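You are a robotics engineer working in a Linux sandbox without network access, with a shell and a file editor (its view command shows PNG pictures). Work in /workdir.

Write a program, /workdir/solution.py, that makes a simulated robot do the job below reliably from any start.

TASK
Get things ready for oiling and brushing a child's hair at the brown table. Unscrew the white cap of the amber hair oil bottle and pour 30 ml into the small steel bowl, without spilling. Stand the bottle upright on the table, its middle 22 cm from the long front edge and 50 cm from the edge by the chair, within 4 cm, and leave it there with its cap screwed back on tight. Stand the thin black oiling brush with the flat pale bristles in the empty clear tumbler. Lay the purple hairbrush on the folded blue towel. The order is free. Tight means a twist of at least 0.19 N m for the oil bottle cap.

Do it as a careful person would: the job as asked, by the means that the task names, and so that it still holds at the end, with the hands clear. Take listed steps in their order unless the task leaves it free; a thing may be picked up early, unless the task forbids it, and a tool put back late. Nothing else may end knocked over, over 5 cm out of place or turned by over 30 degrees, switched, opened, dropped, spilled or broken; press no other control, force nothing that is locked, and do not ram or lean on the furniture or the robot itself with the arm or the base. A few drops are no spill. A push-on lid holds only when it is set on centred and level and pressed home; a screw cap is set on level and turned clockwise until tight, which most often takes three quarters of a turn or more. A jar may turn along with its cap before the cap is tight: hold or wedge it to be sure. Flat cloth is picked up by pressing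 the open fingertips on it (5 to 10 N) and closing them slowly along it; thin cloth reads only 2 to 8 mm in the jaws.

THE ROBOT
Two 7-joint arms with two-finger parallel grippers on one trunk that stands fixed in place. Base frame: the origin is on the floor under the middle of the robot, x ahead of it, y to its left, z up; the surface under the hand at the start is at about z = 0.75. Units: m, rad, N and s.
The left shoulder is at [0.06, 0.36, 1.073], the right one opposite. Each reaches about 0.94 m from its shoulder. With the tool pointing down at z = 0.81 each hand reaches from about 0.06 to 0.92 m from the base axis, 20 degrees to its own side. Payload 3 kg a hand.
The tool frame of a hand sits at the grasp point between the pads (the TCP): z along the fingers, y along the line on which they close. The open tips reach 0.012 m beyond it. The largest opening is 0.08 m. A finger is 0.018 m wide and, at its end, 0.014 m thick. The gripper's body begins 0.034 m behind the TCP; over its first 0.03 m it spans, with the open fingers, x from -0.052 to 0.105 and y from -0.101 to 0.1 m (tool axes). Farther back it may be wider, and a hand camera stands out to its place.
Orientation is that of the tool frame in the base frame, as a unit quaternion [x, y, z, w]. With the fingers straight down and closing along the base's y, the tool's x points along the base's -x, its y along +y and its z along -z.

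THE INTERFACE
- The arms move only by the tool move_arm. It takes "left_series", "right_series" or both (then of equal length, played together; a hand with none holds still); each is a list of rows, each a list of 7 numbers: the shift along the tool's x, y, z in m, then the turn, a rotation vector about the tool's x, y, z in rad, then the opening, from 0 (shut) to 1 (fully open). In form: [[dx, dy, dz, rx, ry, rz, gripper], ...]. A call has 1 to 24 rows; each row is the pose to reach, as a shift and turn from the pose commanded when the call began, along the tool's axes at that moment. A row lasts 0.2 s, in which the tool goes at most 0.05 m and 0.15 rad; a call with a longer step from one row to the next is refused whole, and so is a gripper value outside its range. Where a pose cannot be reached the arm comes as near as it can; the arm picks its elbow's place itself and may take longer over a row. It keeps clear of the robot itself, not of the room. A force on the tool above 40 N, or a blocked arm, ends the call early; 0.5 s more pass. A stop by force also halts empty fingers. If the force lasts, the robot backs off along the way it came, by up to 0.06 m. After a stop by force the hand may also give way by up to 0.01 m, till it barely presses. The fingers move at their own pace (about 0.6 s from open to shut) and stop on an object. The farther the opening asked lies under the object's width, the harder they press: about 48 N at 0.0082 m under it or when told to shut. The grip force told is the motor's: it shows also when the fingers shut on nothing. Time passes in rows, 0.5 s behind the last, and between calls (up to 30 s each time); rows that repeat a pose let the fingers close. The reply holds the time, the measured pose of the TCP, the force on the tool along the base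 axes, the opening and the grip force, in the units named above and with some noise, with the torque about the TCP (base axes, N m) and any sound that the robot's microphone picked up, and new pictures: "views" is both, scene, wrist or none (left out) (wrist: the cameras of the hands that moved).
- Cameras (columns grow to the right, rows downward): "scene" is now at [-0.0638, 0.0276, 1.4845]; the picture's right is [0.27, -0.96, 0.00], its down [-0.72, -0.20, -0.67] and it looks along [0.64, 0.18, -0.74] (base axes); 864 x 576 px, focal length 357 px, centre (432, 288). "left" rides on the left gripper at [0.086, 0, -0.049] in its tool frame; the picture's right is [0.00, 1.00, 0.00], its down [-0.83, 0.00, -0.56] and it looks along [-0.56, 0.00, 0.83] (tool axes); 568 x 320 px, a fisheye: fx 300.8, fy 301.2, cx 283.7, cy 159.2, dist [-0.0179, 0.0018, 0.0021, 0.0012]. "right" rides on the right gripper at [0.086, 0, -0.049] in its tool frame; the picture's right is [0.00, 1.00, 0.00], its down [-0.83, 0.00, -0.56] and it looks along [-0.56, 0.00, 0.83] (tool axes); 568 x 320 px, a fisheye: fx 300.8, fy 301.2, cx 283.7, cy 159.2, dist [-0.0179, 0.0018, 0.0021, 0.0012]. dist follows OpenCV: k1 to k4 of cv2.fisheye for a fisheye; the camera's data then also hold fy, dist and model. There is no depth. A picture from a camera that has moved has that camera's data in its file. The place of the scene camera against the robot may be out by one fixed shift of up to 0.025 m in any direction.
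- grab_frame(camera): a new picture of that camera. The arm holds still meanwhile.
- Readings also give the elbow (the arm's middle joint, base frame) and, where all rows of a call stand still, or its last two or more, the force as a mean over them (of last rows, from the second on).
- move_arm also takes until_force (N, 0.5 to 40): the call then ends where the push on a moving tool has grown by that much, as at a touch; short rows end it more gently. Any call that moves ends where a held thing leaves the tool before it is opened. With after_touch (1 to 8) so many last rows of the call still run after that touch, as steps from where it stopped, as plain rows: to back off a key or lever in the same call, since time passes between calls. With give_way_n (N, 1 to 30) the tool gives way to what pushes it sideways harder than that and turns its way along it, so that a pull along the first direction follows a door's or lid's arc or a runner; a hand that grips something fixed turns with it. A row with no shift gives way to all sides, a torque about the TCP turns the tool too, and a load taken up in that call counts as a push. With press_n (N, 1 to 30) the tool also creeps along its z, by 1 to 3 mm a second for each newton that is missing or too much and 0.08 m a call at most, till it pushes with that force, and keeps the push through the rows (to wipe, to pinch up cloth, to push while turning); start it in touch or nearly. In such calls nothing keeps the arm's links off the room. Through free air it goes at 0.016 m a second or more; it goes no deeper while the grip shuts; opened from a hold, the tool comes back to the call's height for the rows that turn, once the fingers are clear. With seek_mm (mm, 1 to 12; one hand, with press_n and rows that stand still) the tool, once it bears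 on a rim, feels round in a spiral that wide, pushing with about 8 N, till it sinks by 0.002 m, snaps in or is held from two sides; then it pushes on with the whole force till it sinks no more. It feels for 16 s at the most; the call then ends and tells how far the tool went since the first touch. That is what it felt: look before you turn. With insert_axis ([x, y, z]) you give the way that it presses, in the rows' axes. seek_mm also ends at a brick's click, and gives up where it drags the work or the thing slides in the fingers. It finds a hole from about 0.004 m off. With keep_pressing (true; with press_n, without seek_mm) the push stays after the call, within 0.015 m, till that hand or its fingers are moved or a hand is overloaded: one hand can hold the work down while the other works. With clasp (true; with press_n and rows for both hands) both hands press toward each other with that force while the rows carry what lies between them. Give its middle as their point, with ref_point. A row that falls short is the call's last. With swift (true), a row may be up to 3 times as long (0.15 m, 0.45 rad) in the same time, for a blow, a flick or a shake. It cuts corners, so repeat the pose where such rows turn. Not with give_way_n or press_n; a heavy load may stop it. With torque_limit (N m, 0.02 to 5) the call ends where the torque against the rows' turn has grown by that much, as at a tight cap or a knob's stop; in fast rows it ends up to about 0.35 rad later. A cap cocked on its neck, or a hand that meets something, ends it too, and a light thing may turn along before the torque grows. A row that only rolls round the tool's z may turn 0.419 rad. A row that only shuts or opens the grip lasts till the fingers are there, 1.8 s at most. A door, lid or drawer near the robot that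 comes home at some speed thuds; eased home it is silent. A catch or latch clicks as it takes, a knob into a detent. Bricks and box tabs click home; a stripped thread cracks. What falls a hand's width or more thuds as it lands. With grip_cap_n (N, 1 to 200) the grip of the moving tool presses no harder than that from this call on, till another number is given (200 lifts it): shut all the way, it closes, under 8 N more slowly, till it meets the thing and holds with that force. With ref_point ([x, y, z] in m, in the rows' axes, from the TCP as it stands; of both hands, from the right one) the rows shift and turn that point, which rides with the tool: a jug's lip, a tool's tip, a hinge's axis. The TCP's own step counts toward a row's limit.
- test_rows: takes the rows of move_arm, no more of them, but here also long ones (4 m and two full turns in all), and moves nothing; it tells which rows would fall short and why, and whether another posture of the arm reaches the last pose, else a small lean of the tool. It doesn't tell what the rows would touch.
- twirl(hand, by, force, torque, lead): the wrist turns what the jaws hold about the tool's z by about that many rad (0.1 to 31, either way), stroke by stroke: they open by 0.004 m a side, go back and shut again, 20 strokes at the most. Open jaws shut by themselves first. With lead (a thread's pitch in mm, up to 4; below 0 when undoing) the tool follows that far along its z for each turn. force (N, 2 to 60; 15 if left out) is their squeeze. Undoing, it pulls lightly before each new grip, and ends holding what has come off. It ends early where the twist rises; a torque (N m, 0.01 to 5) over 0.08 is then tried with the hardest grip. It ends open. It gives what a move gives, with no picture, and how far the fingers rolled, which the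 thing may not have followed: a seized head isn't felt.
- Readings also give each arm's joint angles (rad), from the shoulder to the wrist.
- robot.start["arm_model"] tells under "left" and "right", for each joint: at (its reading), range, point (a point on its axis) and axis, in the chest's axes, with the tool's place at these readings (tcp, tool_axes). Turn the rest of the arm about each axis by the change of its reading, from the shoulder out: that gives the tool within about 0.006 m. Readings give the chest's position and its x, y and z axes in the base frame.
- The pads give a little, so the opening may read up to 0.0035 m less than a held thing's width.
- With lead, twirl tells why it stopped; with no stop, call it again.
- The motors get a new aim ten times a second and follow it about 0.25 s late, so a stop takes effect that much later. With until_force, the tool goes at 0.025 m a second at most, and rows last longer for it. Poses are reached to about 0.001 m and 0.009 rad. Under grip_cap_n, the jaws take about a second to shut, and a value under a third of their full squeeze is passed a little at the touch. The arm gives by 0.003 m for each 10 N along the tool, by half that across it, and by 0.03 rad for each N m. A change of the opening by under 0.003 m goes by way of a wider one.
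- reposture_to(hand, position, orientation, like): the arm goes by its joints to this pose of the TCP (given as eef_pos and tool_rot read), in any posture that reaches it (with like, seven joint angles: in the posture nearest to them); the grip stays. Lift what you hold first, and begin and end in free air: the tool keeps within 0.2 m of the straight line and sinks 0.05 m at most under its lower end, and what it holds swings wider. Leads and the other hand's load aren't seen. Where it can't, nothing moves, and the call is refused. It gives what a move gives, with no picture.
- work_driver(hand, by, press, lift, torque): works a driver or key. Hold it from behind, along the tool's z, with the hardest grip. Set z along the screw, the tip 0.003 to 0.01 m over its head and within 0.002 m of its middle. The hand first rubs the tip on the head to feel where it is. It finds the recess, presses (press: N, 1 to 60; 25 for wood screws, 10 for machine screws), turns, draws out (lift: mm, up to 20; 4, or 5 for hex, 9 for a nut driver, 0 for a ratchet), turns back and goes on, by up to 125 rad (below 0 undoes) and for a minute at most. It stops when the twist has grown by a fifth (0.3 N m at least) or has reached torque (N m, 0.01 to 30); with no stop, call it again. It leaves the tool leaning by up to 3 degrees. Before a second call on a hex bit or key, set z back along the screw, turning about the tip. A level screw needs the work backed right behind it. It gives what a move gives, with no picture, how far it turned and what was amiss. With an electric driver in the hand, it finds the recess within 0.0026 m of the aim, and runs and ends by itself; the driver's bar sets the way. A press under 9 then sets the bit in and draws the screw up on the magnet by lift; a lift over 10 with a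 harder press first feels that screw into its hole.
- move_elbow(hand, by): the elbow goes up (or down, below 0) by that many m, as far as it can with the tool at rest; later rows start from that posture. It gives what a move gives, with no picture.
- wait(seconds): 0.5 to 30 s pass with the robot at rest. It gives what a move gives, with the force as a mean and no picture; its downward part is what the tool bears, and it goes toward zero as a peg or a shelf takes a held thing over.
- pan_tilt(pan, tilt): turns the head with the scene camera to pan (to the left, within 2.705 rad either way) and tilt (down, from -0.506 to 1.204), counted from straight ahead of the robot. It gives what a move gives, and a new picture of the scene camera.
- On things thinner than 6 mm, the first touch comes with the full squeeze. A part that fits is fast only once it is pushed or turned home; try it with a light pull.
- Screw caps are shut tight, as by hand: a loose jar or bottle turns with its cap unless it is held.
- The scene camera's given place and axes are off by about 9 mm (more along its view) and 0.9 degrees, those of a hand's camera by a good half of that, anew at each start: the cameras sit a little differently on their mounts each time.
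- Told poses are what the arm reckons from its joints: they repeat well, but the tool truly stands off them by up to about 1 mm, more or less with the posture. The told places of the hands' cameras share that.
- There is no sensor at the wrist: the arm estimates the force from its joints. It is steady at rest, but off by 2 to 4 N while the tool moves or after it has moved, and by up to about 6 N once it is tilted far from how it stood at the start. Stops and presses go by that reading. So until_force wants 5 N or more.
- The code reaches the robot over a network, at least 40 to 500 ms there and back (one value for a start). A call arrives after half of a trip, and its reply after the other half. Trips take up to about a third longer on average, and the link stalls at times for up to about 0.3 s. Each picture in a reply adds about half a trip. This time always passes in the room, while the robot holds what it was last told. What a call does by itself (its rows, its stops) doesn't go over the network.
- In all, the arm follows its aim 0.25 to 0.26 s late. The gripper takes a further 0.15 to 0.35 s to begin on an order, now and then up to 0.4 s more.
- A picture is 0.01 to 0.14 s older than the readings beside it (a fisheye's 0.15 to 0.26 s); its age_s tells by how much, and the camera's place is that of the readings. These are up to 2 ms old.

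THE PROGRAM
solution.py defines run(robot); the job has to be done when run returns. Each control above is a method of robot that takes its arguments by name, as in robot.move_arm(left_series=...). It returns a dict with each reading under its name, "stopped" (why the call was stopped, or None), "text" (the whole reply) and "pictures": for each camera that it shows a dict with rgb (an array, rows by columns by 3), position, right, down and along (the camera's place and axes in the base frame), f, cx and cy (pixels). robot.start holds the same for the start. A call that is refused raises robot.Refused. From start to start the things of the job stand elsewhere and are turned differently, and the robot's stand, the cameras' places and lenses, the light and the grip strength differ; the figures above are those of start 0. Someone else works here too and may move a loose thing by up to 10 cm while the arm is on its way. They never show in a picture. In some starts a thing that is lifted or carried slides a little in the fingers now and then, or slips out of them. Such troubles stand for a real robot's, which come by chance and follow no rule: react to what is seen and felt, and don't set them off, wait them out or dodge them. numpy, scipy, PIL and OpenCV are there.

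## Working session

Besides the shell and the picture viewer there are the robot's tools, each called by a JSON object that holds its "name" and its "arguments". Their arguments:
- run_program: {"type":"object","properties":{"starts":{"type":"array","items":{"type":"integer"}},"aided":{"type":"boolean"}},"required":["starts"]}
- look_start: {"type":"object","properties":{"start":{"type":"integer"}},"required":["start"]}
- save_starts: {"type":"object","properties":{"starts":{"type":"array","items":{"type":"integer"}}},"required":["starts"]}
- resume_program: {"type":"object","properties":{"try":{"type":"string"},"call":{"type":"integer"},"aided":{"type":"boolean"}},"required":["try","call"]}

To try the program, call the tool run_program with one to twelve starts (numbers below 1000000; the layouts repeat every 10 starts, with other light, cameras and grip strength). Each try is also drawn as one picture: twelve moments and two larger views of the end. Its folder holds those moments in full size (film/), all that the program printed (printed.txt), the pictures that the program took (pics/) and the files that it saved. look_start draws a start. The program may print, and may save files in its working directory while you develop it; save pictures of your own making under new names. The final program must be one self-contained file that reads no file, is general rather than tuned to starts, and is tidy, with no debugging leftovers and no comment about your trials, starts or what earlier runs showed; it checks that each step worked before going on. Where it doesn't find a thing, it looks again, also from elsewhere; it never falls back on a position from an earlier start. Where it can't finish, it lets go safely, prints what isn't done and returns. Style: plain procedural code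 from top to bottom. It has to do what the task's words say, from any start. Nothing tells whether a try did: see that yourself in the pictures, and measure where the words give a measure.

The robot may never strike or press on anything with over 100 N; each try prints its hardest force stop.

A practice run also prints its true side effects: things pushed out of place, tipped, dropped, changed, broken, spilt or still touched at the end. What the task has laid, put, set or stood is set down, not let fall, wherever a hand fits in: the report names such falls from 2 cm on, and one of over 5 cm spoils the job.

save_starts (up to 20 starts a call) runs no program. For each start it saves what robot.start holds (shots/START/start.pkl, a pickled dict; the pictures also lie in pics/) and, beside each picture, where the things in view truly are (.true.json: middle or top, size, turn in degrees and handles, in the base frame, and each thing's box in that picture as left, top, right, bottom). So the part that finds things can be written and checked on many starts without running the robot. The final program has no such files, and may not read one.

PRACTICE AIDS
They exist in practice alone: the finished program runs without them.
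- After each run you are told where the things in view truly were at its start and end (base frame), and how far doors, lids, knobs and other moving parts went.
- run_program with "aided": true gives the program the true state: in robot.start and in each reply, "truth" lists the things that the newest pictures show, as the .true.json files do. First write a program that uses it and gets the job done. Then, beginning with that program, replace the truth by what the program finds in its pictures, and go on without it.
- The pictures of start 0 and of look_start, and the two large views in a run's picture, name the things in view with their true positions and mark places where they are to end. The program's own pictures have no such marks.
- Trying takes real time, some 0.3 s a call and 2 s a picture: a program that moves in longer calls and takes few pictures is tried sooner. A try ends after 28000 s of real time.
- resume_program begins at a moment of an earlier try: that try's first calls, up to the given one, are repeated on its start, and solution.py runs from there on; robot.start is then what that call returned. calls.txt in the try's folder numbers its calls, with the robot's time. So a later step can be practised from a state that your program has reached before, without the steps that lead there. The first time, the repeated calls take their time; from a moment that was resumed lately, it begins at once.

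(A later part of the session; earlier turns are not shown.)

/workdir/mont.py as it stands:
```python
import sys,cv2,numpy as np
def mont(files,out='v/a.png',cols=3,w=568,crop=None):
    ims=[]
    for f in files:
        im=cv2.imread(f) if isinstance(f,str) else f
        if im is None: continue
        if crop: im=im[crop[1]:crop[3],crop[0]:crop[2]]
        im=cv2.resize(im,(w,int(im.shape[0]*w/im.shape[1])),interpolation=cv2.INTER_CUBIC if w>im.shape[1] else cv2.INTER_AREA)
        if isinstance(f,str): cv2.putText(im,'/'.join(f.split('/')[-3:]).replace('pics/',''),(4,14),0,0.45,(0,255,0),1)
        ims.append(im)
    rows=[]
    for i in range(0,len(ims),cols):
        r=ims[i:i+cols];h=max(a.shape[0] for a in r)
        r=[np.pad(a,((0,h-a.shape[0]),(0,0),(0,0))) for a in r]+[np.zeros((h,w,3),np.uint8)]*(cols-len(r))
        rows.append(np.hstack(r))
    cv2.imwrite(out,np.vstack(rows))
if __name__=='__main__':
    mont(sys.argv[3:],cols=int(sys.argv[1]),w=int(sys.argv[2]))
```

```bash
cd /workdir; cat src/a_head.py src/b_cam.py src/c_find.py
```

```text
"""Gets a table ready for oiling and brushing hair.

The hand cameras survey the table.  The hairbrush then goes onto the towel and the oiling
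brush into the tumbler.  Last, the left hand passes the bottle to the right hand, unscrews the
cap and watches the bowl while the right hand pours, screws the cap back on and stands the
bottle on its place.  Units are m, s, N and ml; angles are in degrees unless named otherwise.
"""
import re

import cv2
import numpy as np
from scipy.optimize import least_squares
from scipy.spatial.transform import Rotation as Rot

TABLE = 0.75
OIL_WANTED = 30.0
BOTTLE_PLACE = np.array([0.22, 0.497])      # from the front edge and from the edge by the chair
UP = np.array([0.0, 0.0, 1.0])
HANDS = ('left', 'right')

NOW = {}        # the newest readings
GRIP = {}       # the opening last asked of each hand
HELD = {}       # what each hand has taken, and the pose in which it took it
MOUNT = {}      # shift and turn of each hand camera against its told pose
PLACES = {}     # x, y and heading of the things, as last seen
VIEWS = {}      # the view in which each thing was last looked at closely
DONE = set()    # the parts of the task that are done


class Trouble(Exception):
    """A step could not be done."""


class NoWay(Trouble):
    """No hand has a clear way to a place."""


# ---------------------------------------------------------------- cameras

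def ramp(values, none, full):
    return np.clip((values - none) / (full - none), 0, 1).astype(np.float32)


def softened(errors):
    """Errors shrunk so that gross ones count little in a least-squares fit."""
    return np.sign(errors) * np.sqrt(np.log1p(errors ** 2))


def above_surroundings(values, spread):
    """How far values lie above the median round them; this takes out glare and shadow."""
    coded = np.clip(values * 127 / spread + 128, 0, 255).astype(np.uint8)
    return values - (cv2.medianBlur(coded, 121) - 127.5) * spread / 127


def without_holes(values):
    """The patches in which a map is high, each filled in."""
    patches, _ = cv2.findContours((values > 0.3).astype(np.uint8), cv2.RETR_EXTERNAL, cv2.CHAIN_APPROX_SIMPLE)
    return cv2.drawContours(np.zeros_like(values), patches, -1, 1.0, -1)


def make_view(hand, picture, readings):
    """A hand camera's picture with its told pose, its lens and its maps of the telling colours."""
    rgb = np.ascontiguousarray(picture['rgb']).astype(np.float32)
    logs = np.log(cv2.GaussianBlur(rgb, (0, 0), 0.7) + 10)
    red, blue = logs[..., 0] - logs[..., 1], logs[..., 2] - logs[..., 1]
    light = logs.mean(2) - np.median(logs[:230].mean(2))
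    grey = ramp(np.abs(red), 0.17, 0.07) * ramp(np.abs(blue + 0.03), 0.25, 0.15)
    lighter, redder = above_surroundings(light, 2.0), above_surroundings(red, 0.5)
    bristly = ramp(lighter, 0.15, 0.6) * ramp(red, 0.25, 0.12)
    axes = np.array([picture['right'], picture['down'], picture['along']]).T
    return dict(hand=hand, rgb=rgb, opening=readings[hand + '_opening'],
                tcp=np.array(readings[hand + '_eef_pos'], float),
                tool=Rot.from_quat(readings[hand + '_tool_rot']).as_matrix(),
                told_at=np.array(picture['position'], float), told_axes=Rot.from_matrix(axes).as_matrix(),
                focal=np.array([picture['f'], picture['fy']]),
                centre=np.array([picture['cx'], picture['cy']]), dist=np.array(picture['dist'], float),
                light=light, grey=grey, pale=ramp(light, -0.1, 0.8) * ramp(red, 0.25, 0.12),
                black=grey * ramp(redder, -0.02, -0.09) * ramp(lighter, 0.45, 0.2),
                bristly=bristly, white=without_holes(bristly), hollow=ramp(light, -0.3, -1.3),
                purple=ramp(red, 0.05, 0.2) * ramp(blue, 0.1, 0.4),
                blue=ramp(red, -0.04, -0.16) * ramp(blue, 0.1, 0.25),
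                amber=ramp(red, 0.28, 0.44) * ramp(blue, -0.28, -0.55),
                wood=ramp(red, 0.08, 0.15) * ramp(blue, -0.5, -0.35) * ramp(light, 0.7, 0.4),
                oil=-blue - 0.7 * red, hidden=np.zeros_like(light))


def hide_hairbrush(view):
    """Marks the part of a view that the hairbrush covers as telling nothing."""
    purple = cv2.morphologyEx((view['purple'] > 0.5).astype(np.uint8), cv2.MORPH_OPEN, np.ones((3, 3)))
    if purple.any():
        cv2.fillConvexPoly(view['hidden'], cv2.convexHull(cv2.findNonZero(purple)), 1.0)
        view['hidden'] = cv2.dilate(view['hidden'], np.ones((11, 11)))


def camera_pose(view, mount=None):
    """Place and axes of the camera, corrected for how it sits on its mount."""
    mount = MOUNT[view['hand']] if mount is None else mount
    axes = view['told_axes']
    return view['told_at'] + axes @ mount[:3], axes @ Rot.from_rotvec(mount[3:]).as_matrix()


def lens_factor(view, angle):
    a2, k = angle * angle, view['dist']
    return 1 + a2 * (k[0] + a2 * (k[1] + a2 * (k[2] + a2 * k[3])))


def project(view, points, mount=None):
    """Pixels of base-frame points."""
    at, axes = camera_pose(view, mount)
    local = (np.asarray(points) - at) @ axes
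    off_axis = np.hypot(local[..., 0], local[..., 1]) + 1e-12
    angle = np.arctan2(off_axis, local[..., 2])
    scale = angle * lens_factor(view, np.minimum(angle, 1.3)) / off_axis
    return view['centre'] + view['focal'] * local[..., :2] * scale[..., None]


def sample(image, pixels):
    """Values of an image at sub-pixel places."""
    flat = np.asarray(pixels, np.float32).reshape(-1, 2)
    padded = np.resize(flat, (len(flat) // 1024 + 1, 1024, 2))
    values = cv2.remap(image, padded, None, cv2.INTER_LINEAR, borderMode=cv2.BORDER_REPLICATE)
    return values.reshape(-1, *image.shape[2:])[:len(flat)].reshape(pixels.shape[:-1] + image.shape[2:])


def in_picture(view, pixels):
    return ((pixels > 2) & (pixels < np.array(view['rgb'].shape[1::-1]) - 3)).all(-1)


def finger_corners(view):
    """Base-frame places of the corners where the black pads meet the grey fingers."""
    side = view['opening'] / 2 + 0.00985
    return view['tcp'] + np.array([[0.009, -side, -0.00406], [0.009, side, -0.00406]]) @ view['tool'].T


def in_sight(view, pixels):
    """Inside the picture and not behind the hand's own fingers."""
    (left, row), (right, _) = project(view, finger_corners(view))
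    u, below = pixels[..., 0], pixels[..., 1] - row
    outside = np.maximum(left - u, u - right)
    return in_picture(view, pixels) & ~((below > -45) & (outside > -54) & (outside < 65 + 1.2 * below))


def grid(centre, half, cell):
    """Square-celled grid of base x (rows) and y (columns) round a centre."""
    counts = np.round(np.broadcast_to(half, 2) / cell)
    xs, ys = (centre[i] + np.arange(-counts[i], counts[i] + 1) * cell for i in (0, 1))
    return np.stack(np.meshgrid(xs, ys, indexing='ij'), -1)


def lifted(xy, z):
    xy = np.asarray(xy, float)[..., :2]
    return np.concatenate([xy, np.broadcast_to(z, xy.shape[:-1])[..., None]], -1)


def plan_view(view, kind, cells, z):
    """One of a view's maps laid onto the level plane at height z, and how well it is seen there."""
    points = lifted(cells, z)
    pixels = project(view, points)
    rays = camera_pose(view)[0] - points
    steepness = rays[..., 2] / np.linalg.norm(rays, axis=-1)
    seen = in_sight(view, pixels) * (1 - sample(view['hidden'], pixels))
    return sample(view[kind], pixels), seen * ramp(steepness, 0.45, 1.0) ** 2


def peak_offset(three):
    """Sub-sample place of a peak from the three values round it."""
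    return 0.5 * (three[0] - three[2]) / np.minimum(three[0] - 2 * three[1] + three[2], -1e-9)


def best_match(image, patch):
    """Sub-pixel row and column of a patch's best place in an image, its score and its sharpness."""
    score = cv2.matchTemplate(image, patch, cv2.TM_CCOEFF_NORMED)
    contrast = cv2.matchTemplate(image, patch, cv2.TM_CCOEFF)
    r, c = np.unravel_index((score * (contrast > contrast.max() / 2)).argmax(), score.shape)
    if not (0 < r < score.shape[0] - 1 and 0 < c < score.shape[1] - 1):
        return None, 0, 0
    near = score[r - 1:r + 2, c - 1:c + 2]
    twist = (near[0, 0] + near[2, 2] - near[0, 2] - near[2, 0]) / 4
    bend = -np.array([[np.diff(near[:, 1], 2)[0], twist], [twist, np.diff(near[1], 2)[0]]])
    slope = np.array([near[2, 1] - near[0, 1], near[1, 2] - near[1, 0]]) / 2
    sharpness = np.linalg.eigvalsh(bend)[0]
    if sharpness < 0.01:
        return None, 0, 0
    return np.array([r, c]) + np.linalg.solve(bend, slope), score[r, c], sharpness


def see_finger_corners(views):
    """Pixels of the two finger corners in one camera's views, or None."""
    steady = np.median([view['rgb'].mean(2) for view in views], axis=0).astype(np.float32)
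    down, across = np.mgrid[-8:9, -8:9]
    found = []
    for side, guess in zip((1, -1), project(views[0], finger_corners(views[0]))):
        inside_pad = np.minimum(0.927 * side * across + 0.375 * down, 0.809 * side * across - 0.588 * down)
        u, v = np.round(guess).astype(int) - 50
        place, score, _ = best_match(steady[v:v + 101, u:u + 101], ramp(inside_pad, 1, -1))
        if score < 0.8:
            return None
        found.append(place[::-1] + (u + 8, v + 8))
    return np.array(found) if abs(found[0][1] - found[1][1]) < 12 else None


def match_views(views, reach):
    """Pairs of rays, in their cameras' axes, to the same small marks on the table."""
    cell, half = 0.0015, 8
    span = half + reach
    cells = grid((0.6, 0.0), (0.3, 0.55), cell)
    maps = []
    for view in views:
        light, weight = plan_view(view, 'light', cells, TABLE)
        seen = cv2.erode((weight > 0.2).astype(np.uint8), np.ones((2 * span + 1,) * 2), borderValue=0)
        maps.append((light - cv2.GaussianBlur(light, (0, 0), 6), seen))
    poses = [camera_pose(view) for view in views]
    index, rays = [], []
    for i, (first, seen) in enumerate(maps):
        corners = cv2.goodFeaturesToTrack(first, 200, 0.002, 8, mask=seen, blockSize=9)
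        for c, r in [] if corners is None else corners[:, 0].astype(int):
            for j, (second, also_seen) in enumerate(maps):
                if j == i or not also_seen[r, c]:
                    continue
                place, score, sharpness = best_match(second[r - span:r + span + 1, c - span:c + span + 1],
                                                     first[r - half:r + half + 1, c - half:c + half + 1])
                if score > 0.8 and sharpness > 0.035:
                    spots = cells[r, c], cells[r, c] + (place - reach) * cell
                    index.append((i, j))
                    rays.append([(lifted(spot, TABLE) - poses[k][0]) @ poses[k][1]
                                 for k, spot in zip((i, j), spots)])
    return np.array(index, int).reshape(-1, 2), np.array(rays).reshape(-1, 2, 3)


def calibrate(views):
    """Finds how the cameras sit on the hands, from the fingers and from marks seen in several views."""
    own = {hand: [view for view in views if view['hand'] == hand] for hand in HANDS}
    corners = {hand: see_finger_corners(own[hand]) for hand in HANDS}

    def misfit(x):
        mounts = dict(zip(HANDS, x.reshape(2, 6)))
        poses = [camera_pose(view, mounts[view['hand']]) for view in views]
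        at, axes = (np.array(part)[index] for part in zip(*poses))
        ways = np.einsum('nsij,nsj->nsi', axes, rays)
        slope = ways[..., :2] / ways[..., 2:]
        spots = at[..., :2] + slope * (TABLE - at[..., 2:])
        gap, parallax = spots[:, 0] - spots[:, 1], slope[:, 0] - slope[:, 1]
        size = np.linalg.norm(parallax, axis=1) + 1e-9
        across = (gap[:, 0] * parallax[:, 1] - gap[:, 1] * parallax[:, 0]) / size
        along = (gap * parallax).sum(1) / size + 0.002 * size
        marks = np.r_[across, along * 0.001 / np.hypot(0.001, 0.006 * size)] / 0.001
        parts = [softened(marks) * np.sqrt(100 / (len(index) + 100)), x / 0.007]
        for hand in HANDS:
            if corners[hand] is not None:
                pixels = [project(view, finger_corners(view), mounts[hand]) for view in own[hand]]
                parts.append((np.mean(pixels, axis=0) - corners[hand]).ravel() / 0.5)
        return np.concatenate(parts)

    index, rays = np.zeros((0, 2), int), np.zeros((0, 2, 3))
    for reach in (None, 8, 4):
        if reach:
            index, rays = match_views(views, reach)
        fit = least_squares(misfit, np.r_[MOUNT['left'], MOUNT['right']], x_scale=0.005, max_nfev=40)
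        MOUNT.update(zip(HANDS, fit.x.reshape(2, 6)))
    return len(index) > 100 and all(corners[hand] is not None for hand in HANDS)


# ---------------------------------------------------------------- finding things on the table

def sides(xs, half_widths, inset=0.0, count=12):
    """Points along both sides of a shape that is symmetric about its x axis."""
    x = np.linspace(xs[0], xs[-1], count)
    y = np.interp(x, xs, half_widths) - inset
    return np.r_[np.c_[x, y], np.c_[x, -y]]


def box(x0, x1, half_width, count=8):
    ends = sides([-half_width, half_width], [(x1 - x0) / 2] * 2, count=count)[:, ::-1] + ((x0 + x1) / 2, 0)
    return np.r_[sides([x0, x1], [half_width] * 2, count=count), ends]


def ring(radius, count=32):
    angles = np.arange(count) * 2 * np.pi / count
    return radius * np.c_[np.cos(angles), np.sin(angles)]


def corner(inset):
    """Points along the table's front and right edges, as seen from the bottle's place on it."""
    return np.r_[np.c_[np.full(40, inset), np.linspace(0.03, 0.9, 40)],
                 np.c_[np.linspace(0.03, 0.45, 40), np.full(40, inset)]] - BOTTLE_PLACE


HANDLE = [-0.105, -0.07, -0.02, 0.005], [0.0125, 0.014, 0.0115, 0.027]
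PADDLE = [0.02, 0.055, 0.10], [0.03, 0.034, 0.027]
TAIL = [-0.08, 0.02, 0.043, 0.052], [0.003, 0.006, 0.017, 0.017]

# For each thing: the headings to try, the least score that counts as found, and what it looks
# like from above: (colour map, height, points in its own axes, weight).  Its x points to its head.
LOOKS = {
    'table': (np.arange(-12, 13, 2), 0.4, [
        ('wood', TABLE, corner(0.004), 0.5), ('wood', TABLE, corner(0.02), 0.5),
        ('wood', TABLE, corner(-0.004), -0.5), ('wood', TABLE, corner(-0.02), -0.5)]),
    'towel': (np.arange(0, 180, 10), 0.5, [
        ('blue', 0.8, box(-0.09, 0.09, 0.06), 0.5), ('blue', 0.8, box(-0.11, 0.11, 0.08), 0.5),
        ('blue', 0.8, box(-0.125, 0.125, 0.094), -0.3), ('blue', 0.8, box(-0.145, 0.145, 0.114), -0.3)]),
    'hairbrush': (np.arange(0, 360, 6), 0.45, [
        ('purple', 0.763, sides(*HANDLE, 0.003), 0.7), ('purple', 0.763, sides(*HANDLE, -0.003), -0.7),
        ('purple', 0.763, sides(*PADDLE, 0.003), 0.15), ('purple', 0.763, sides(*PADDLE, -0.004), -0.15),
        ('purple', 0.763, np.array([[-0.113, 0.0]]), 0.15), ('purple', 0.763, np.array([[-0.121, 0.0]]), -0.15)]),
    'oiling brush': (np.arange(0, 360, 5), 0.35, [
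        ('bristly', 0.754, box(0.059, 0.081, 0.014, 4), 0.3), ('bristly', 0.754, box(0.053, 0.087, 0.02, 4), -0.3),
        ('black', 0.754, sides(*TAIL, 0.0025), 0.7), ('black', 0.754, sides(*TAIL, -0.003), -0.7)]),
    'bottle': ([0], 0.57, [
        ('amber', 0.845, ring(0.019), 0.7), ('amber', 0.845, ring(0.028), -0.5),
        ('pale', 0.878, ring(0.009), 0.6), ('pale', 0.878, ring(0.018), -0.4)]),
    'open bottle': ([0], 0.42, [
        ('amber', 0.845, ring(0.019), 0.8), ('amber', 0.845, ring(0.028), -0.6), ('hollow', 0.872, ring(0.004), 0.2)]),
    'cap': ([0], 0.6, [
        ('white', 0.77, np.r_[ring(0.004, 8), ring(0.009, 16)], 1.0), ('white', 0.77, ring(0.021), -1.0)]),
    'fallen bottle': (np.arange(0, 360, 8), 0.45, [
        ('amber', 0.772, box(0.02, 0.035, 0.016, 4), 0.4), ('amber', 0.772, box(-0.057, -0.052, 0.016, 4), 0.2),
        ('amber', 0.772, box(-0.068, 0.06, 0.028), -0.5),
        ('pale', 0.772, box(0.051, 0.065, 0.008, 4), 0.4), ('pale', 0.772, box(0.042, 0.075, 0.018, 4), -0.4)]),
    'bowl': ([0], 0.45, [
        ('grey', 0.788, ring(0.037), 0.6), ('grey', 0.788, ring(0.02), 0.4), ('grey', 0.788, ring(0.045), -0.6),
        ('grey', 0.788, ring(0.055), -0.4)]),
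    'tumbler': ([0], 0.55, None),
}
TOWEL_THICKNESS = 0.055


def looks(name):
    return LOOKS['open bottle' if name == 'bottle' and 'cap' not in DONE else name]


def turned(points, heading):
    c, s = np.cos(np.radians(heading)), np.sin(np.radians(heading))
    x, y = np.moveaxis(np.asarray(points, float)[..., :2], -1, 0)
    return np.stack([c * x - s * y, s * x + c * y], -1)


def fused(views, kind, cells, z):
    """The views' joint map of one colour on a level plane, times how surely it is seen; and that."""
    maps, weights = (np.array(part) for part in zip(*[plan_view(view, kind, cells, z) for view in views]))
    sure = np.minimum(weights.sum(0) / 0.05, 1)
    mean = (maps * weights).sum(0) / (weights.sum(0) + 1e-6)
    return cv2.GaussianBlur(np.dstack([mean * sure, sure]).astype(np.float32), (0, 0), 0.8)


def best_place(views, layers, centre, half, headings, cell, stride):
    """Slides and turns a thing's look over an area; gives the best place and its score."""
    edge = int(max(np.linalg.norm(layer[2], axis=1).max() for layer in layers) / cell) + 2
    cells = grid(centre, np.asarray(half) + edge * cell, cell)
    rows, columns = np.array(cells.shape[:2]) - 2 * edge
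    maps = {key: fused(views, key[0], cells, key[1]) for key in {layer[:2] for layer in layers}}
    best = None, -np.inf
    for heading in headings:
        score = 0
        for kind, z, points, weight in layers:
            starts = np.round(turned(points, heading) / cell).astype(int) + edge
            total = sum(maps[kind, z][r:r + rows:stride, c:c + columns:stride] for r, c in starts)
            doubt = 0.15 * (len(points) - total[..., 1])
            score = score + weight * (total[..., 0] + doubt * (weight < 0)) / (total[..., 1] + doubt)
        r, c = np.unravel_index(score.argmax(), score.shape)
        if score[r, c] > best[1]:
            best = np.r_[cells[edge + r * stride, edge + c * stride], heading], score[r, c]
    return best


def match(views, name, centre=(0.58, 0.0), half=(0.4, 0.72), lift=0.0):
    """The place and heading in an area at which a thing fits the views best, and its score."""
    if name == 'tumbler':
        return match_tumbler(views, centre, half)
    headings = looks(name)[0]
    layers = [(kind, z + lift, points, weight) for kind, z, points, weight in looks(name)[2]]
    cell = 0.004 if name in ('table', 'towel') else 0.002
    place, _ = best_place(views, layers, centre, half, headings, cell, 2)
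    near = np.unique(place[2] + np.ptp(headings[:2]) * np.linspace(-1, 1, 13))
    return best_place(views, layers, place, 5 * cell, near, cell / 2, 1)


def match_tumbler(views, centre, half):
    """The clear tumbler shows from above as a thin dark ring: its rim."""
    cell, size = 0.001, 39
    cells = grid(centre, np.asarray(half) + 0.045, cell)
    scores = []
    for view in views:
        light, weight = plan_view(view, 'light', cells, 0.842)
        light = cv2.GaussianBlur(light, (0, 0), 0.8)
        score = np.zeros_like(light)
        for way in ring(1.0, 36)[:18]:
            r, c = np.round(3.4 * way).astype(int)
            beside = np.minimum(np.roll(light, (r, c), (0, 1)), np.roll(light, (-r, -c), (0, 1)))
            line = cv2.dilate(ramp(beside - light, 0.02, 0.15) * (weight > 0.2), np.ones((3, 3)))
            r, c = np.round(size * way).astype(int)
            score += np.roll(line, (r, c), (0, 1)) + np.roll(line, (-r, -c), (0, 1))
        scores.append(cv2.dilate(score / 36, np.ones((3, 3))))
    joint = cv2.GaussianBlur(np.sort(scores, axis=0)[-2:].mean(0), (0, 0), 1.0)
    best = np.unravel_index(joint.argmax(), joint.shape)
    return np.r_[cells[best], 0.0], joint[best]


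def find(views, name):
    """Notes where on the table the views show a thing; tells whether they do."""
    area = ((0.58, 0.0), (0.25, 0.3)) if name == 'table' else ()
    lifts = np.linspace(0, TOWEL_THICKNESS, 3) if name == 'hairbrush' else [0.0]
    place, score = max((match(views, name, *area, lift=lift) for lift in lifts), key=lambda found: found[1])
    PLACES.pop(name, None)
    if score > looks(name)[1]:
        PLACES[name] = place
    return name in PLACES


def over_towel(points, margin=0.0):
    offsets = turned(points[..., :2] - PLACES['towel'][:2], -PLACES['towel'][2])
    return (np.abs(offsets) < np.array([0.119, 0.088]) - margin).all(-1)


def towel_misfit(view):
    """The area (m2) in which a view past the held hairbrush disagrees with the towel's noted place."""
    hide_hairbrush(view)
    cells = grid(PLACES['towel'], 0.2, 0.002)
    blue, weight = plan_view(view, 'blue', cells, 0.8)
    wrong = np.where(blue > 0.5, ~over_towel(cells, -0.018), over_towel(cells, 0.018))
    return (wrong & (weight > 0.01)).sum() * 0.002 ** 2


def lift_of(name, along=0.0):
    """How high the towel props up the hairbrush, so far along it, when it lies wholly or partly on it."""
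    if name != 'hairbrush' or 'towel' not in PLACES:
        return 0.0
    steps, balance = np.arange(-0.115, 0.116, 0.005), 0.02
    propped = steps[over_towel(PLACES[name][:2] + steps[:, None] * turned((1, 0), PLACES[name][2]), 0.008)]
    if len(propped) == 0:
        return 0.0
    edge = propped[np.abs(propped - balance).argmin()]
    foot = -0.115 * np.sign(edge - balance)
    return TOWEL_THICKNESS * (1.0 if abs(edge - balance) < 0.003 else (along - foot) / (edge - foot))


def darkened(before, after):
    """The share of the tumbler's inside that has grown darker between two views from one place."""
    cells = grid(PLACES['tumbler'], 0.028, 0.001)
    old, new = (cv2.GaussianBlur(plan_view(view, 'light', cells, 0.815)[0], (0, 0), 1.0) for view in (before, after))
    return (old - new > 0.15).mean()
```

```bash
cd /workdir; cat src/e_move.py src/f_look.py src/i_run.py
```

```text
# ---------------------------------------------------------------- moving the arms

LEVEL = np.array([[0.0, 0, 1], [0, -1, 0], [1, 0, 0]])      # tool axes with the fingers ahead, camera on top
SIDE = {'left': 1, 'right': -1}
OTHER = {'left': 'right', 'right': 'left'}
CRUISE = 0.97       # a hand at this height clears everything on the table

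# Outlines and heights of the things that a hand must keep clear of.
SOLIDS = {
    'bottle': (ring(0.022, 16), (0.76, 0.79, 0.82, 0.85, 0.88)),
    'fallen bottle': (box(-0.061, 0.069, 0.022), (0.77, 0.794)),
    'bowl': (ring(0.042), (0.77, 0.785)),
    'tumbler': (ring(0.04), (0.76, 0.8, 0.842)),
    'towel': (box(-0.119, 0.119, 0.088, 16), (0.77, 0.805)),
    'hairbrush': (np.r_[sides(*HANDLE), sides(*PADDLE)], (0.76, 0.785)),
    'cap': (ring(0.013, 8), (0.76, 0.772)),
    'standing brush': (ring(0.075), (0.87, 0.905)),
}


def note(reply):
    NOW.update(reply)
    return reply


def pose(hand):
    return np.array(NOW[hand + '_eef_pos'], float), Rot.from_quat(NOW[hand + '_tool_rot']).as_matrix()


def holding(hand):
    """The name of what a hand holds, or None."""
    gripping = GRIP[hand] == 0 and NOW[hand + '_opening'] > 0.003
    return HELD[hand][0] if gripping and hand in HELD else None


def tool(heading, pitch=90.0, bank=0.0):
    """Tool axes with the fingers pitched down from a heading; at 90 the camera stands out toward it."""
    return Rot.from_euler('ZXY', [heading, bank, pitch], degrees=True).as_matrix() @ LEVEL


def toward(heading, distance=1.0):
    return lifted(turned((distance, 0), heading), 0)


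def wrapped(angle):
    return (angle + 180) % 360 - 180


def from_shoulder(hand, place):
    return place[0] - 0.06, place[1] - 0.36 * SIDE[hand]


def bearing(hand, place):
    """The heading from a hand's shoulder to a place."""
    return np.degrees(np.arctan2(*from_shoulder(hand, place)[::-1]))


def wrist_middle(hand, place, pitch):
    """The heading of the tool at which the wrist is in the middle of its range."""
    return bearing(hand, place) - SIDE[hand] * (90 + 1.5 * np.clip(pitch, 0, 90))


def angles(hand, place, axes):
    """Heading, pitch and bank of tool axes, with the heading counted within the wrist's range."""
    heading, bank, pitch = Rot.from_matrix(axes @ LEVEL.T).as_euler('ZXY', degrees=True)
    middle = wrist_middle(hand, place, pitch)
    return np.array([middle + wrapped(heading - middle), pitch, bank])


def wrist_strain(hand, place, axes):
    """How much of its range the wrist uses in a pose; beyond 1 the elbow has to swing out."""
    heading, pitch, _ = angles(hand, place, axes)
    return abs(heading - wrist_middle(hand, place, pitch)) / 153


def path(hand, start, goal, speed):
    """Poses along the straight way between two poses; at speed 1 they are the longest rows allowed."""
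    first, last = angles(hand, *start), angles(hand, *goal)
    if Rot.from_matrix(start[1].T @ goal[1]).magnitude() < 0.5:
        last[0] = first[0] + wrapped(last[0] - first[0])
    length = max(np.linalg.norm(goal[0] - start[0]) / 0.045, np.abs(last - first).sum() / 8)
    return [(start[0] + share * (goal[0] - start[0]), tool(*(first + share * (last - first))))
            for share in np.linspace(0, 1, int(length / speed) + 2)[1:]]


def rows(hand, poses):
    here, now = pose(hand)
    return [np.r_[now.T @ (place - here), Rot.from_matrix(now.T @ axes).as_rotvec(), GRIP[hand]].tolist()
            for place, axes in poses]


def in_reach(robot, hand, *goals):
    """Whether a hand can go through these poses, one after the other."""
    poses = [pose(hand)]
    for goal in goals:
        poses += path(hand, poses[-1], goal, 8)
    try:
        return 'every row is in reach' in robot.test_rows(**{hand + '_series': rows(hand, poses[1:25])})['text']
    except robot.Refused:
        return False


def move(robot, goals, speed=1.0, touch=None):
    """Takes hands straight to their goal poses.  With touch (N) it tells whether they met something."""
    options = {'until_force': touch} if touch else {}
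    for _ in range(8):
        paths = {hand: path(hand, pose(hand), goal, speed) for hand, goal in goals.items()}
        count = max(len(poses) for poses in paths.values())
        series = {hand + '_series': rows(hand, (poses + poses[-1:] * count)[:min(count, 24)])
                  for hand, poses in paths.items()}
        stopped = note(robot.move_arm(**series, **options))['stopped']
        if stopped and touch and 'as much as was asked' in stopped:
            return True
        if stopped:
            raise Trouble(stopped)
        if count <= 24:
            break
    for hand, (place, axes) in goals.items():
        here, now = pose(hand)
        if np.linalg.norm(here - place) > 0.012 or Rot.from_matrix(now.T @ axes).magnitude() > 0.08:
            raise Trouble(f'the {hand} hand did not get to its goal')
    return False


def go(robot, hand, place, axes=None, speed=1.0, touch=None):
    return move(robot, {hand: (place, pose(hand)[1] if axes is None else axes)}, speed, touch)


def rise(robot, hand, height, speed=1.0):
    if pose(hand)[0][2] < height - 0.005:
        go(robot, hand, lifted(pose(hand)[0], height), speed=speed)


def travel(robot, hand, place, axes, height=CRUISE, speed=1.0):
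    """Goes to a pose by way of a safe height."""
    rise(robot, hand, height, speed)
    go(robot, hand, lifted(place, max(height, place[2])), axes, speed)
    if place[2] < height:
        go(robot, hand, place, axes, speed)


def lower(robot, hand, place, axes, highest):
    """Goes down gently to a pose or to a touch, which must not come above the height given."""
    for _ in range(3):
        far = pose(hand)[0][2] > highest + 0.006
        touched = far and go(robot, hand, lifted(place, highest + 0.003), axes, touch=6)
        touched = touched or go(robot, hand, place, axes, speed=0.03, touch=6)
        if pose(hand)[0][2] < highest:
            return touched
    raise Trouble(f'something is in the way of the {hand} hand')


def set_grip(robot, hand, opening, force=200):
    """Opens or shuts a hand (0 to 1) and gives the gap between its pads."""
    GRIP[hand] = opening
    note(robot.move_arm(**{hand + '_series': [[0] * 6 + [opening]] * 3}, grip_cap_n=force))
    return NOW[hand + '_opening']


def park(robot, hand):
    """Takes an empty hand out of the way, with its arm in the posture of the start."""
    place = np.array([0.45, 0.42 * SIDE[hand], 1.1])
    rise(robot, hand, 1.04)
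    if in_reach(robot, hand, (place, tool(180))):
        go(robot, hand, place, tool(180))
    try:
        note(robot.reposture_to(hand=hand, position=place.tolist(), orientation=[0.0, 1.0, 0.0, 0.0],
                                like=list(robot.start[hand + '_joint angles'])))
    except robot.Refused:
        go(robot, hand, place, tool(180))


def solid_points(skip):
    points = [np.array([[9.0, 9.0, 0.0]])]
    for name, (outline, heights) in SOLIDS.items():
        if name in PLACES and name != skip:
            spots = PLACES[name][:2] + turned(outline, PLACES[name][2])
            points += [lifted(spots, z + lift_of(name)) for z in heights]
    return np.concatenate(points)


def clearance(place, axes, opening, skip=None):
    """The least gap between a hand in this pose and the things on the table, counted up to 2 cm."""
    points = (solid_points(skip) - place) @ axes
    fingers = 0.04 * opening + 0.02
    boxes = (((-0.036, -0.102, -0.3), (0.036, 0.102, -0.034)), ((-0.054, -0.032, -0.3), (0.106, 0.032, -0.034)),
             ((-0.055, -0.055, -0.3), (0.055, 0.055, -0.1)), ((-0.01, -fingers, -0.1), (0.01, fingers, 0.012)))
    return min(0.02, *(np.maximum(low - points, points - high).max(1).min() for low, high in boxes))


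def choose(robot, options, what):
    """Of the options (cost, hand, poses, choice), the cheapest one whose poses are in reach."""
    easy = [option for option in options if max(wrist_strain(option[1], *goal) for goal in option[2]) <= 1]
    for _, hand, poses, choice in sorted(easy, key=lambda option: option[0])[:24]:
        if in_reach(robot, hand, *poses):
            return choice
    raise NoWay('there is no clear way to ' + what)


# ---------------------------------------------------------------- looking

# Poses (x, y, z, heading, pitch) of the left and the right hand for the survey.
SURVEY = [((0.40, 0.25, 1.06, 180, 80), (0.40, -0.25, 1.06, 180, 80)),
          ((0.50, 0.24, 1.04, 130, 100), (0.50, -0.22, 1.04, 230, 100)),
          ((0.60, 0.30, 1.06, 90, 62), (0.55, -0.32, 1.06, 270, 65)),
          ((0.68, 0.20, 1.08, 20, 62), (0.66, -0.16, 1.08, 340, 62)),
          ((0.70, 0.10, 1.08, 100, 70), (0.48, -0.30, 1.05, 200, 75))]


def look(robot, *hands):
    """Lets the hands settle and gives their cameras' views."""
    reply = note(robot.move_arm(**{hand + '_series': [[0] * 6 + [GRIP[hand]]] for hand in hands}, views='wrist'))
    return [make_view(hand, reply['pictures'][hand], reply) for hand in hands]


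def look_around(robot, hands, attempt):
    """Views of the whole table, from other places at each attempt."""
    shift = toward(120 * attempt, 0.04 * min(attempt, 1))
    views = []
    for hand in hands:
        if holding(hand):
            raise Trouble(f'the {hand} hand is not free')
        GRIP[hand] = 1.0
        rise(robot, hand, 1.04)
    for stop in SURVEY:
        move(robot, {hand: (np.array(spot[:3]) + shift, tool(*spot[3:]))
                     for hand, spot in zip(HANDS, stop) if hand in hands})
        views += look(robot, *hands)
    for hand in hands:
        park(robot, hand)
    return views


def survey(robot, attempt):
    """Notes where the things are that are still to be handled."""
    views = look_around(robot, HANDS, attempt)
    if 'cameras' not in DONE and calibrate(views):
        DONE.add('cameras')
    for name in ('table', 'towel', 'hairbrush', 'tumbler', 'oiling brush', 'bowl', 'bottle'):
        if name not in DONE:
            find(views, name)
    PLACES.pop('fallen bottle', None)
    if 'bottle' not in PLACES:
        find(views, 'fallen bottle')


def bare_spot(views, near, reach, length=0.0):
    """A spot within reach of a place, away from the things, with bare wood round it and so far ahead of it."""
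    cells = grid(near, reach + 0.2, 0.005)
    wood = cv2.blur(fused(views, 'wood', cells, TABLE)[..., 0], (5, 5))
    wood = cv2.erode(wood, np.ones((13 + round(length / 0.005), 13)), anchor=(6, 6))[40:-40, 40:-40].ravel()
    spots = cells[40:-40, 40:-40].reshape(-1, 2)
    room = np.linalg.norm(spots[:, None] - solid_points('cap')[:, :2], axis=2).min(1)
    return spots[np.argmax(wood + 10 * np.minimum(room, 0.12) - 2 * np.linalg.norm(spots - near, axis=1))]


def need(*names):
    for name in names:
        if name not in PLACES:
            raise Trouble(f'the {name} is not to be seen')


def look_again(robot, hand, name):
    """Notes where a hand's camera shows a thing now; tells whether it has stayed where it was."""
    views = look(robot, hand)
    if name == 'towel':
        hide_hairbrush(views[0])
    before = PLACES[name]
    (near, near_score), (far, far_score) = (match(views, name, before, half, lift_of(name, -0.04))
                                            for half in (0.012, 0.03 if name == 'cap' else 0.14))
    place, score = (far, far_score) if far_score > near_score + 0.05 else (near, near_score)
    if score < looks(name)[1]:
        raise Trouble(f'the {name} is no longer to be seen')
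    PLACES[name], VIEWS[name] = place, views[0]
    turn = wrapped(2 * (place[2] - before[2])) / 2 if name == 'towel' else wrapped(place[2] - before[2])
    return np.linalg.norm(place[:2] - before[:2]) < 0.015 and abs(turn) < 10





# ---------------------------------------------------------------- the whole job

def put_back(robot, hand):
    """Sets a held brush down where it was picked up."""
    place, axes = HELD[hand][1]
    travel(robot, hand, place + 0.04 * UP, axes, 1.04, speed=0.6)
    lower(robot, hand, place - 0.002 * UP, axes, place[2] + 0.03)
    set_grip(robot, hand, 0.6)


def let_go(robot):
    """Brings whatever the hands hold safely to rest, and takes them out of the way."""
    steps = (
        (lambda: holding('right') == 'bottle' and holding('left') != 'bottle' and 'cap' not in DONE, close_bottle, ()),
        (lambda: holding('left') in ('cap', 'turning cap'), put_cap_down, ()),
        (lambda: holding('right') == holding('left') == 'bottle', leave_bottle, ()),
        (lambda: holding('right') == 'bottle', take_bottle_back, ()),
        (lambda: holding('left') == 'bottle', stand_bottle, (PLACES.get('table'), 0.02)),
        (lambda: holding('right') == 'oiling brush', put_back, ('right',)),
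        (lambda: holding('left') in ('hairbrush', 'oiling brush'), put_back, ('left',)),
        (lambda: not holding('right'), withdraw, ('right',)),
        (lambda: not holding('left'), withdraw, ('left',)))
    for is_due, step, arguments in steps:
        try:
            if is_due():
                step(robot, *arguments)
        except (Trouble, robot.Refused) as trouble:
            print('Trouble while letting go:', trouble)


def withdraw(robot, hand):
    set_grip(robot, hand, 0.7)
    park(robot, hand)


def run(robot):
    note(robot.start)
    GRIP.update(left=1.0, right=1.0)
    MOUNT.update(left=np.zeros(6), right=np.zeros(6))
    DONE.add('cap')
    jobs = ('hairbrush', lay_hairbrush), ('oiling brush', stand_oiling_brush), ('bottle', serve_oil)
    surveys, stale = 0, True
    for part, job in jobs * 6:
        if part in DONE:
            continue
        try:
            if stale:
                surveys += 1
                survey(robot, surveys - 1)
                stale = False
            job(robot)
        except (Trouble, robot.Refused) as trouble:
            print('Trouble:', trouble)
            stale = True
            let_go(robot)
    undone = [words for part, words in (('hairbrush', 'the hairbrush is not on the towel'),
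                                        ('oiling brush', 'the oiling brush is not in the tumbler'),
                                        ('oil', 'the oil is not poured'),
                                        ('cap', 'the cap is not screwed on'),
                                        ('bottle', 'the bottle is not on its place')) if part not in DONE]
    print('Not done: ' + '; '.join(undone) if undone else 'All done.')
```

```bash
cd /workdir; cat show.py dev.py; ls runs/ | tail; ls runs/025_start19* | head -20
```

```text
from dev import *
d=sys.argv[1] if '/' in sys.argv[1] else glob.glob('runs/'+sys.argv[1]+'*')[0]; L=load(d); cols=int(sys.argv[2]); ims=[]
for a in sys.argv[3:]:
    for i in (range(int(a.split('-')[0]),int(a.split('-')[1])+1) if '-' in a else [int(a)]):
        v=views([L[i]])[0]; im=bgr(v['rgb']); cv2.putText(im,'%d %s'%(i,v['tag'][:30]),(4,14),0,0.5,(0,255,0),1); ims.append(im)
mont(ims,cols=cols,w=min(568,1500//cols))
import pickle, time, sys, glob, os
from mont import mont
for f in sorted(glob.glob('/workdir/src/[a-d]_*.py')): exec(compile(open(f).read(),f,'exec'))
np.set_printoptions(precision=4,suppress=True,linewidth=200)
def zero(): MOUNT.update(left=np.zeros(6),right=np.zeros(6))
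zero()
OLD=['runs/006_start0']+[f'runs/007_start{s}' for s in range(1,10)]
def load(d): return pickle.load(open(d+'/log.pkl','rb'))
def views(L,*tags):
    out=[]
    for l in L:
        if l['tag'] in tags or not tags:
            for c,p in l['pics'].items():
                if c=='scene': continue
                v=make_view(c,dict(p,rgb=cv2.imdecode(np.frombuffer(p['rgb'],np.uint8),1)),l['now']); v['tag']=l['tag']; v['truth']=l.get('all'); v['now']=l['now']; out.append(v)
    return out
def cal(d,L=None):
    f=d+'/mount.npy'; zero()
    if not os.path.exists(f): calibrate(views(L or load(d),'survey')); np.save(f,np.array([MOUNT[h] for h in HANDS]))
    MOUNT.update(zip(HANDS,np.load(f)))
def bgr(a): return np.ascontiguousarray(np.clip(a[...,::-1],0,255).astype(np.uint8))
def dots(im,px,col=(0,255,0),k=1):
    for p in np.reshape(px,(-1,2)): cv2.circle(im,(int(round(((p[0]+.5)*k-.5)*8)),int(round(((p[1]+.5)*k-.5)*8))),8,col,-1,cv2.LINE_AA,3)
021_start6
022_start6
023_start8
024_start6
024_start8
024_start9
025_start10
025_start11
025_start16
025_start19
calls.txt
dev.txt
film
film.png
log.pkl
pics
printed.txt
solution.py
```

```bash
cd /workdir; python3 show.py 025_start19 3 27 62-75 && cat devlog.py
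```

```text
# ======== development logging (never part of the final file)
import pickle, sys, time
np.set_printoptions(precision=4, suppress=True, linewidth=220)
LOG, TRUTH, OUT = [], {}, open('dev.txt', 'w')
def say(*a):
    print('%6.1f' % NOW.get('clock', 0), *a, file=OUT, flush=True)
def caller(skip=('look', 'caller', 'mv', 'wrap', '<listcomp>', 'move', 'go', 'note', 'nt', 'rise', 'travel')):
    f, names = sys._getframe(1), []
    while f and f.f_code.co_name not in ('run', '_run') and len(names) < 2:
        if f.f_code.co_name not in skip: names.append(f.f_code.co_name)
        f = f.f_back
    return '<'.join(names)
_note, _make_view, _run = note, make_view, run
def nt(reply):
    for t in reply.get('truth') or []: TRUTH[t['name']] = t
    _note(reply)
    if reply.get('stopped'): say('STOP', caller(), reply['stopped'][:70], re.findall(r'rolled: \S+', reply['text']), NOW['left_eef_pos'], NOW['right_eef_pos'])
    if 'sound' in reply.get('text', '').lower(): say('SOUND', [l for l in reply['text'].split('\n') if 'sound' in l.lower()])
    return reply
def mv(hand, picture, readings):
    v = _make_view(hand, picture, readings)
    LOG.append(dict(tag=caller(), pics={hand: dict(picture, rgb=cv2.imencode('.png', np.asarray(picture['rgb']))[1].tobytes())}, all=dict(TRUTH),
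                    now={k: x for k, x in NOW.items() if k not in ('pictures', 'truth', 'text')}, places={k: x.copy() for k, x in PLACES.items()}))
    return v
note, make_view = nt, mv
NAMES = {'towel': 'folded hand towel', 'bottle': 'hair oil bottle', 'cap': 'oil bottle cap', 'bowl': 'steel oil bowl', 'laid hairbrush': 'hairbrush'}
def err(name, place):
    t = TRUTH.get(NAMES.get(name, name))
    return '' if t is None or place is None else 'err %s %.0f' % (np.round((place[:2] - t['centre'][:2]) * 1000, 1), wrapped(place[2] - t.get('yaw', 0)))
def spy(name, show):
    f = globals()[name]
    def wrap(*a, **k):
        t = time.process_time(); r = f(*a, **k); s = show(r, *a, **k)
        if s is not None: say('#%d' % (len(LOG) - 1), name, caller(), s, '' if time.process_time() - t < 1.5 else 'cpu %.1f' % (time.process_time() - t))
        return r
    globals()[name] = wrap
def fit_err(r, views, parts, *a):
    t = TRUTH.get('oil bottle cap' if len(parts) == 1 else 'hair oil bottle')
    top = r[0] + 0.119 * r[1][:, 2]
    return '%s tilt %s q %.2f' % (top, np.round(np.degrees(r[1][:2, 2]), 1), r[2]) + ('' if t is None else ' err %s' % np.round((top - t['centre'] - (len(parts) > 1) * 0.058 * UP) * 1000, 1))
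spy('match', lambda r, v, n, c=0, h=1, lift=0: None if 0.01 < np.max(h) < 0.02 else '%s %s %.2f %s' % (n, r[0], r[1], err(n, r[0])))
spy('fit_round', lambda r, *a: fit_err(r, *a) if r[2] > 0.3 else None)
spy('calibrate', lambda r, v: '%s %s' % (r, MOUNT))
spy('choose', lambda r, robot, o, w: '%s %s of %d' % (w, (r[0], angles('left', *r[:2]).round()) if isinstance(r, tuple) and isinstance(r[0], np.ndarray) else r, len(o)))
spy('fit_loose_cap', lambda r, *a: '%s %s' % (r, err('cap', np.r_[r[0][:2], 0])))
0 and spy('in_reach', lambda r, robot, hand, *g: None if r else '%s NO %s %s' % (hand, g[-1][0], angles(hand, *g[-1])))
spy('set_grip', lambda r, robot, hand, o, f=200: '%s %.2f -> %.4f %.1fN' % (hand, o, r, NOW[hand + '_grasp_force']) if o == 0 else None)
spy('read_oil', lambda r, robot: '%s tilt %.1f' % (r if r is None else round(r, 1), angles('right', *pose('right'))[1]))
spy('lower', lambda r, robot, hand, p, a, h: '%s z %.4f aim %.4f' % (r, pose(hand)[0][2], p[2]))
spy('cap_slide', lambda r, robot: '%.4f' % r)
spy('darkened', lambda r, *a: '%.3f' % r)
spy('towel_misfit', lambda r, *a: '%.5f' % r)
spy('bare_spot', lambda r, *a: str(r))
_let_go = let_go
def let_go(robot):
    say('TROUBLE', sys.exc_info()[1]); _let_go(robot)
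def run(robot):
    try: (globals().get('experiment') or _run)(robot)
    finally:
        say('END', DONE); pickle.dump(LOG, open('log.pkl', 'wb'))
_print = print
def print(*a, **k):
    if 'file' in k or 'done' in str(a[0]).lower(): _print(*a, **k)
    else: say('PRINT', *a)
```

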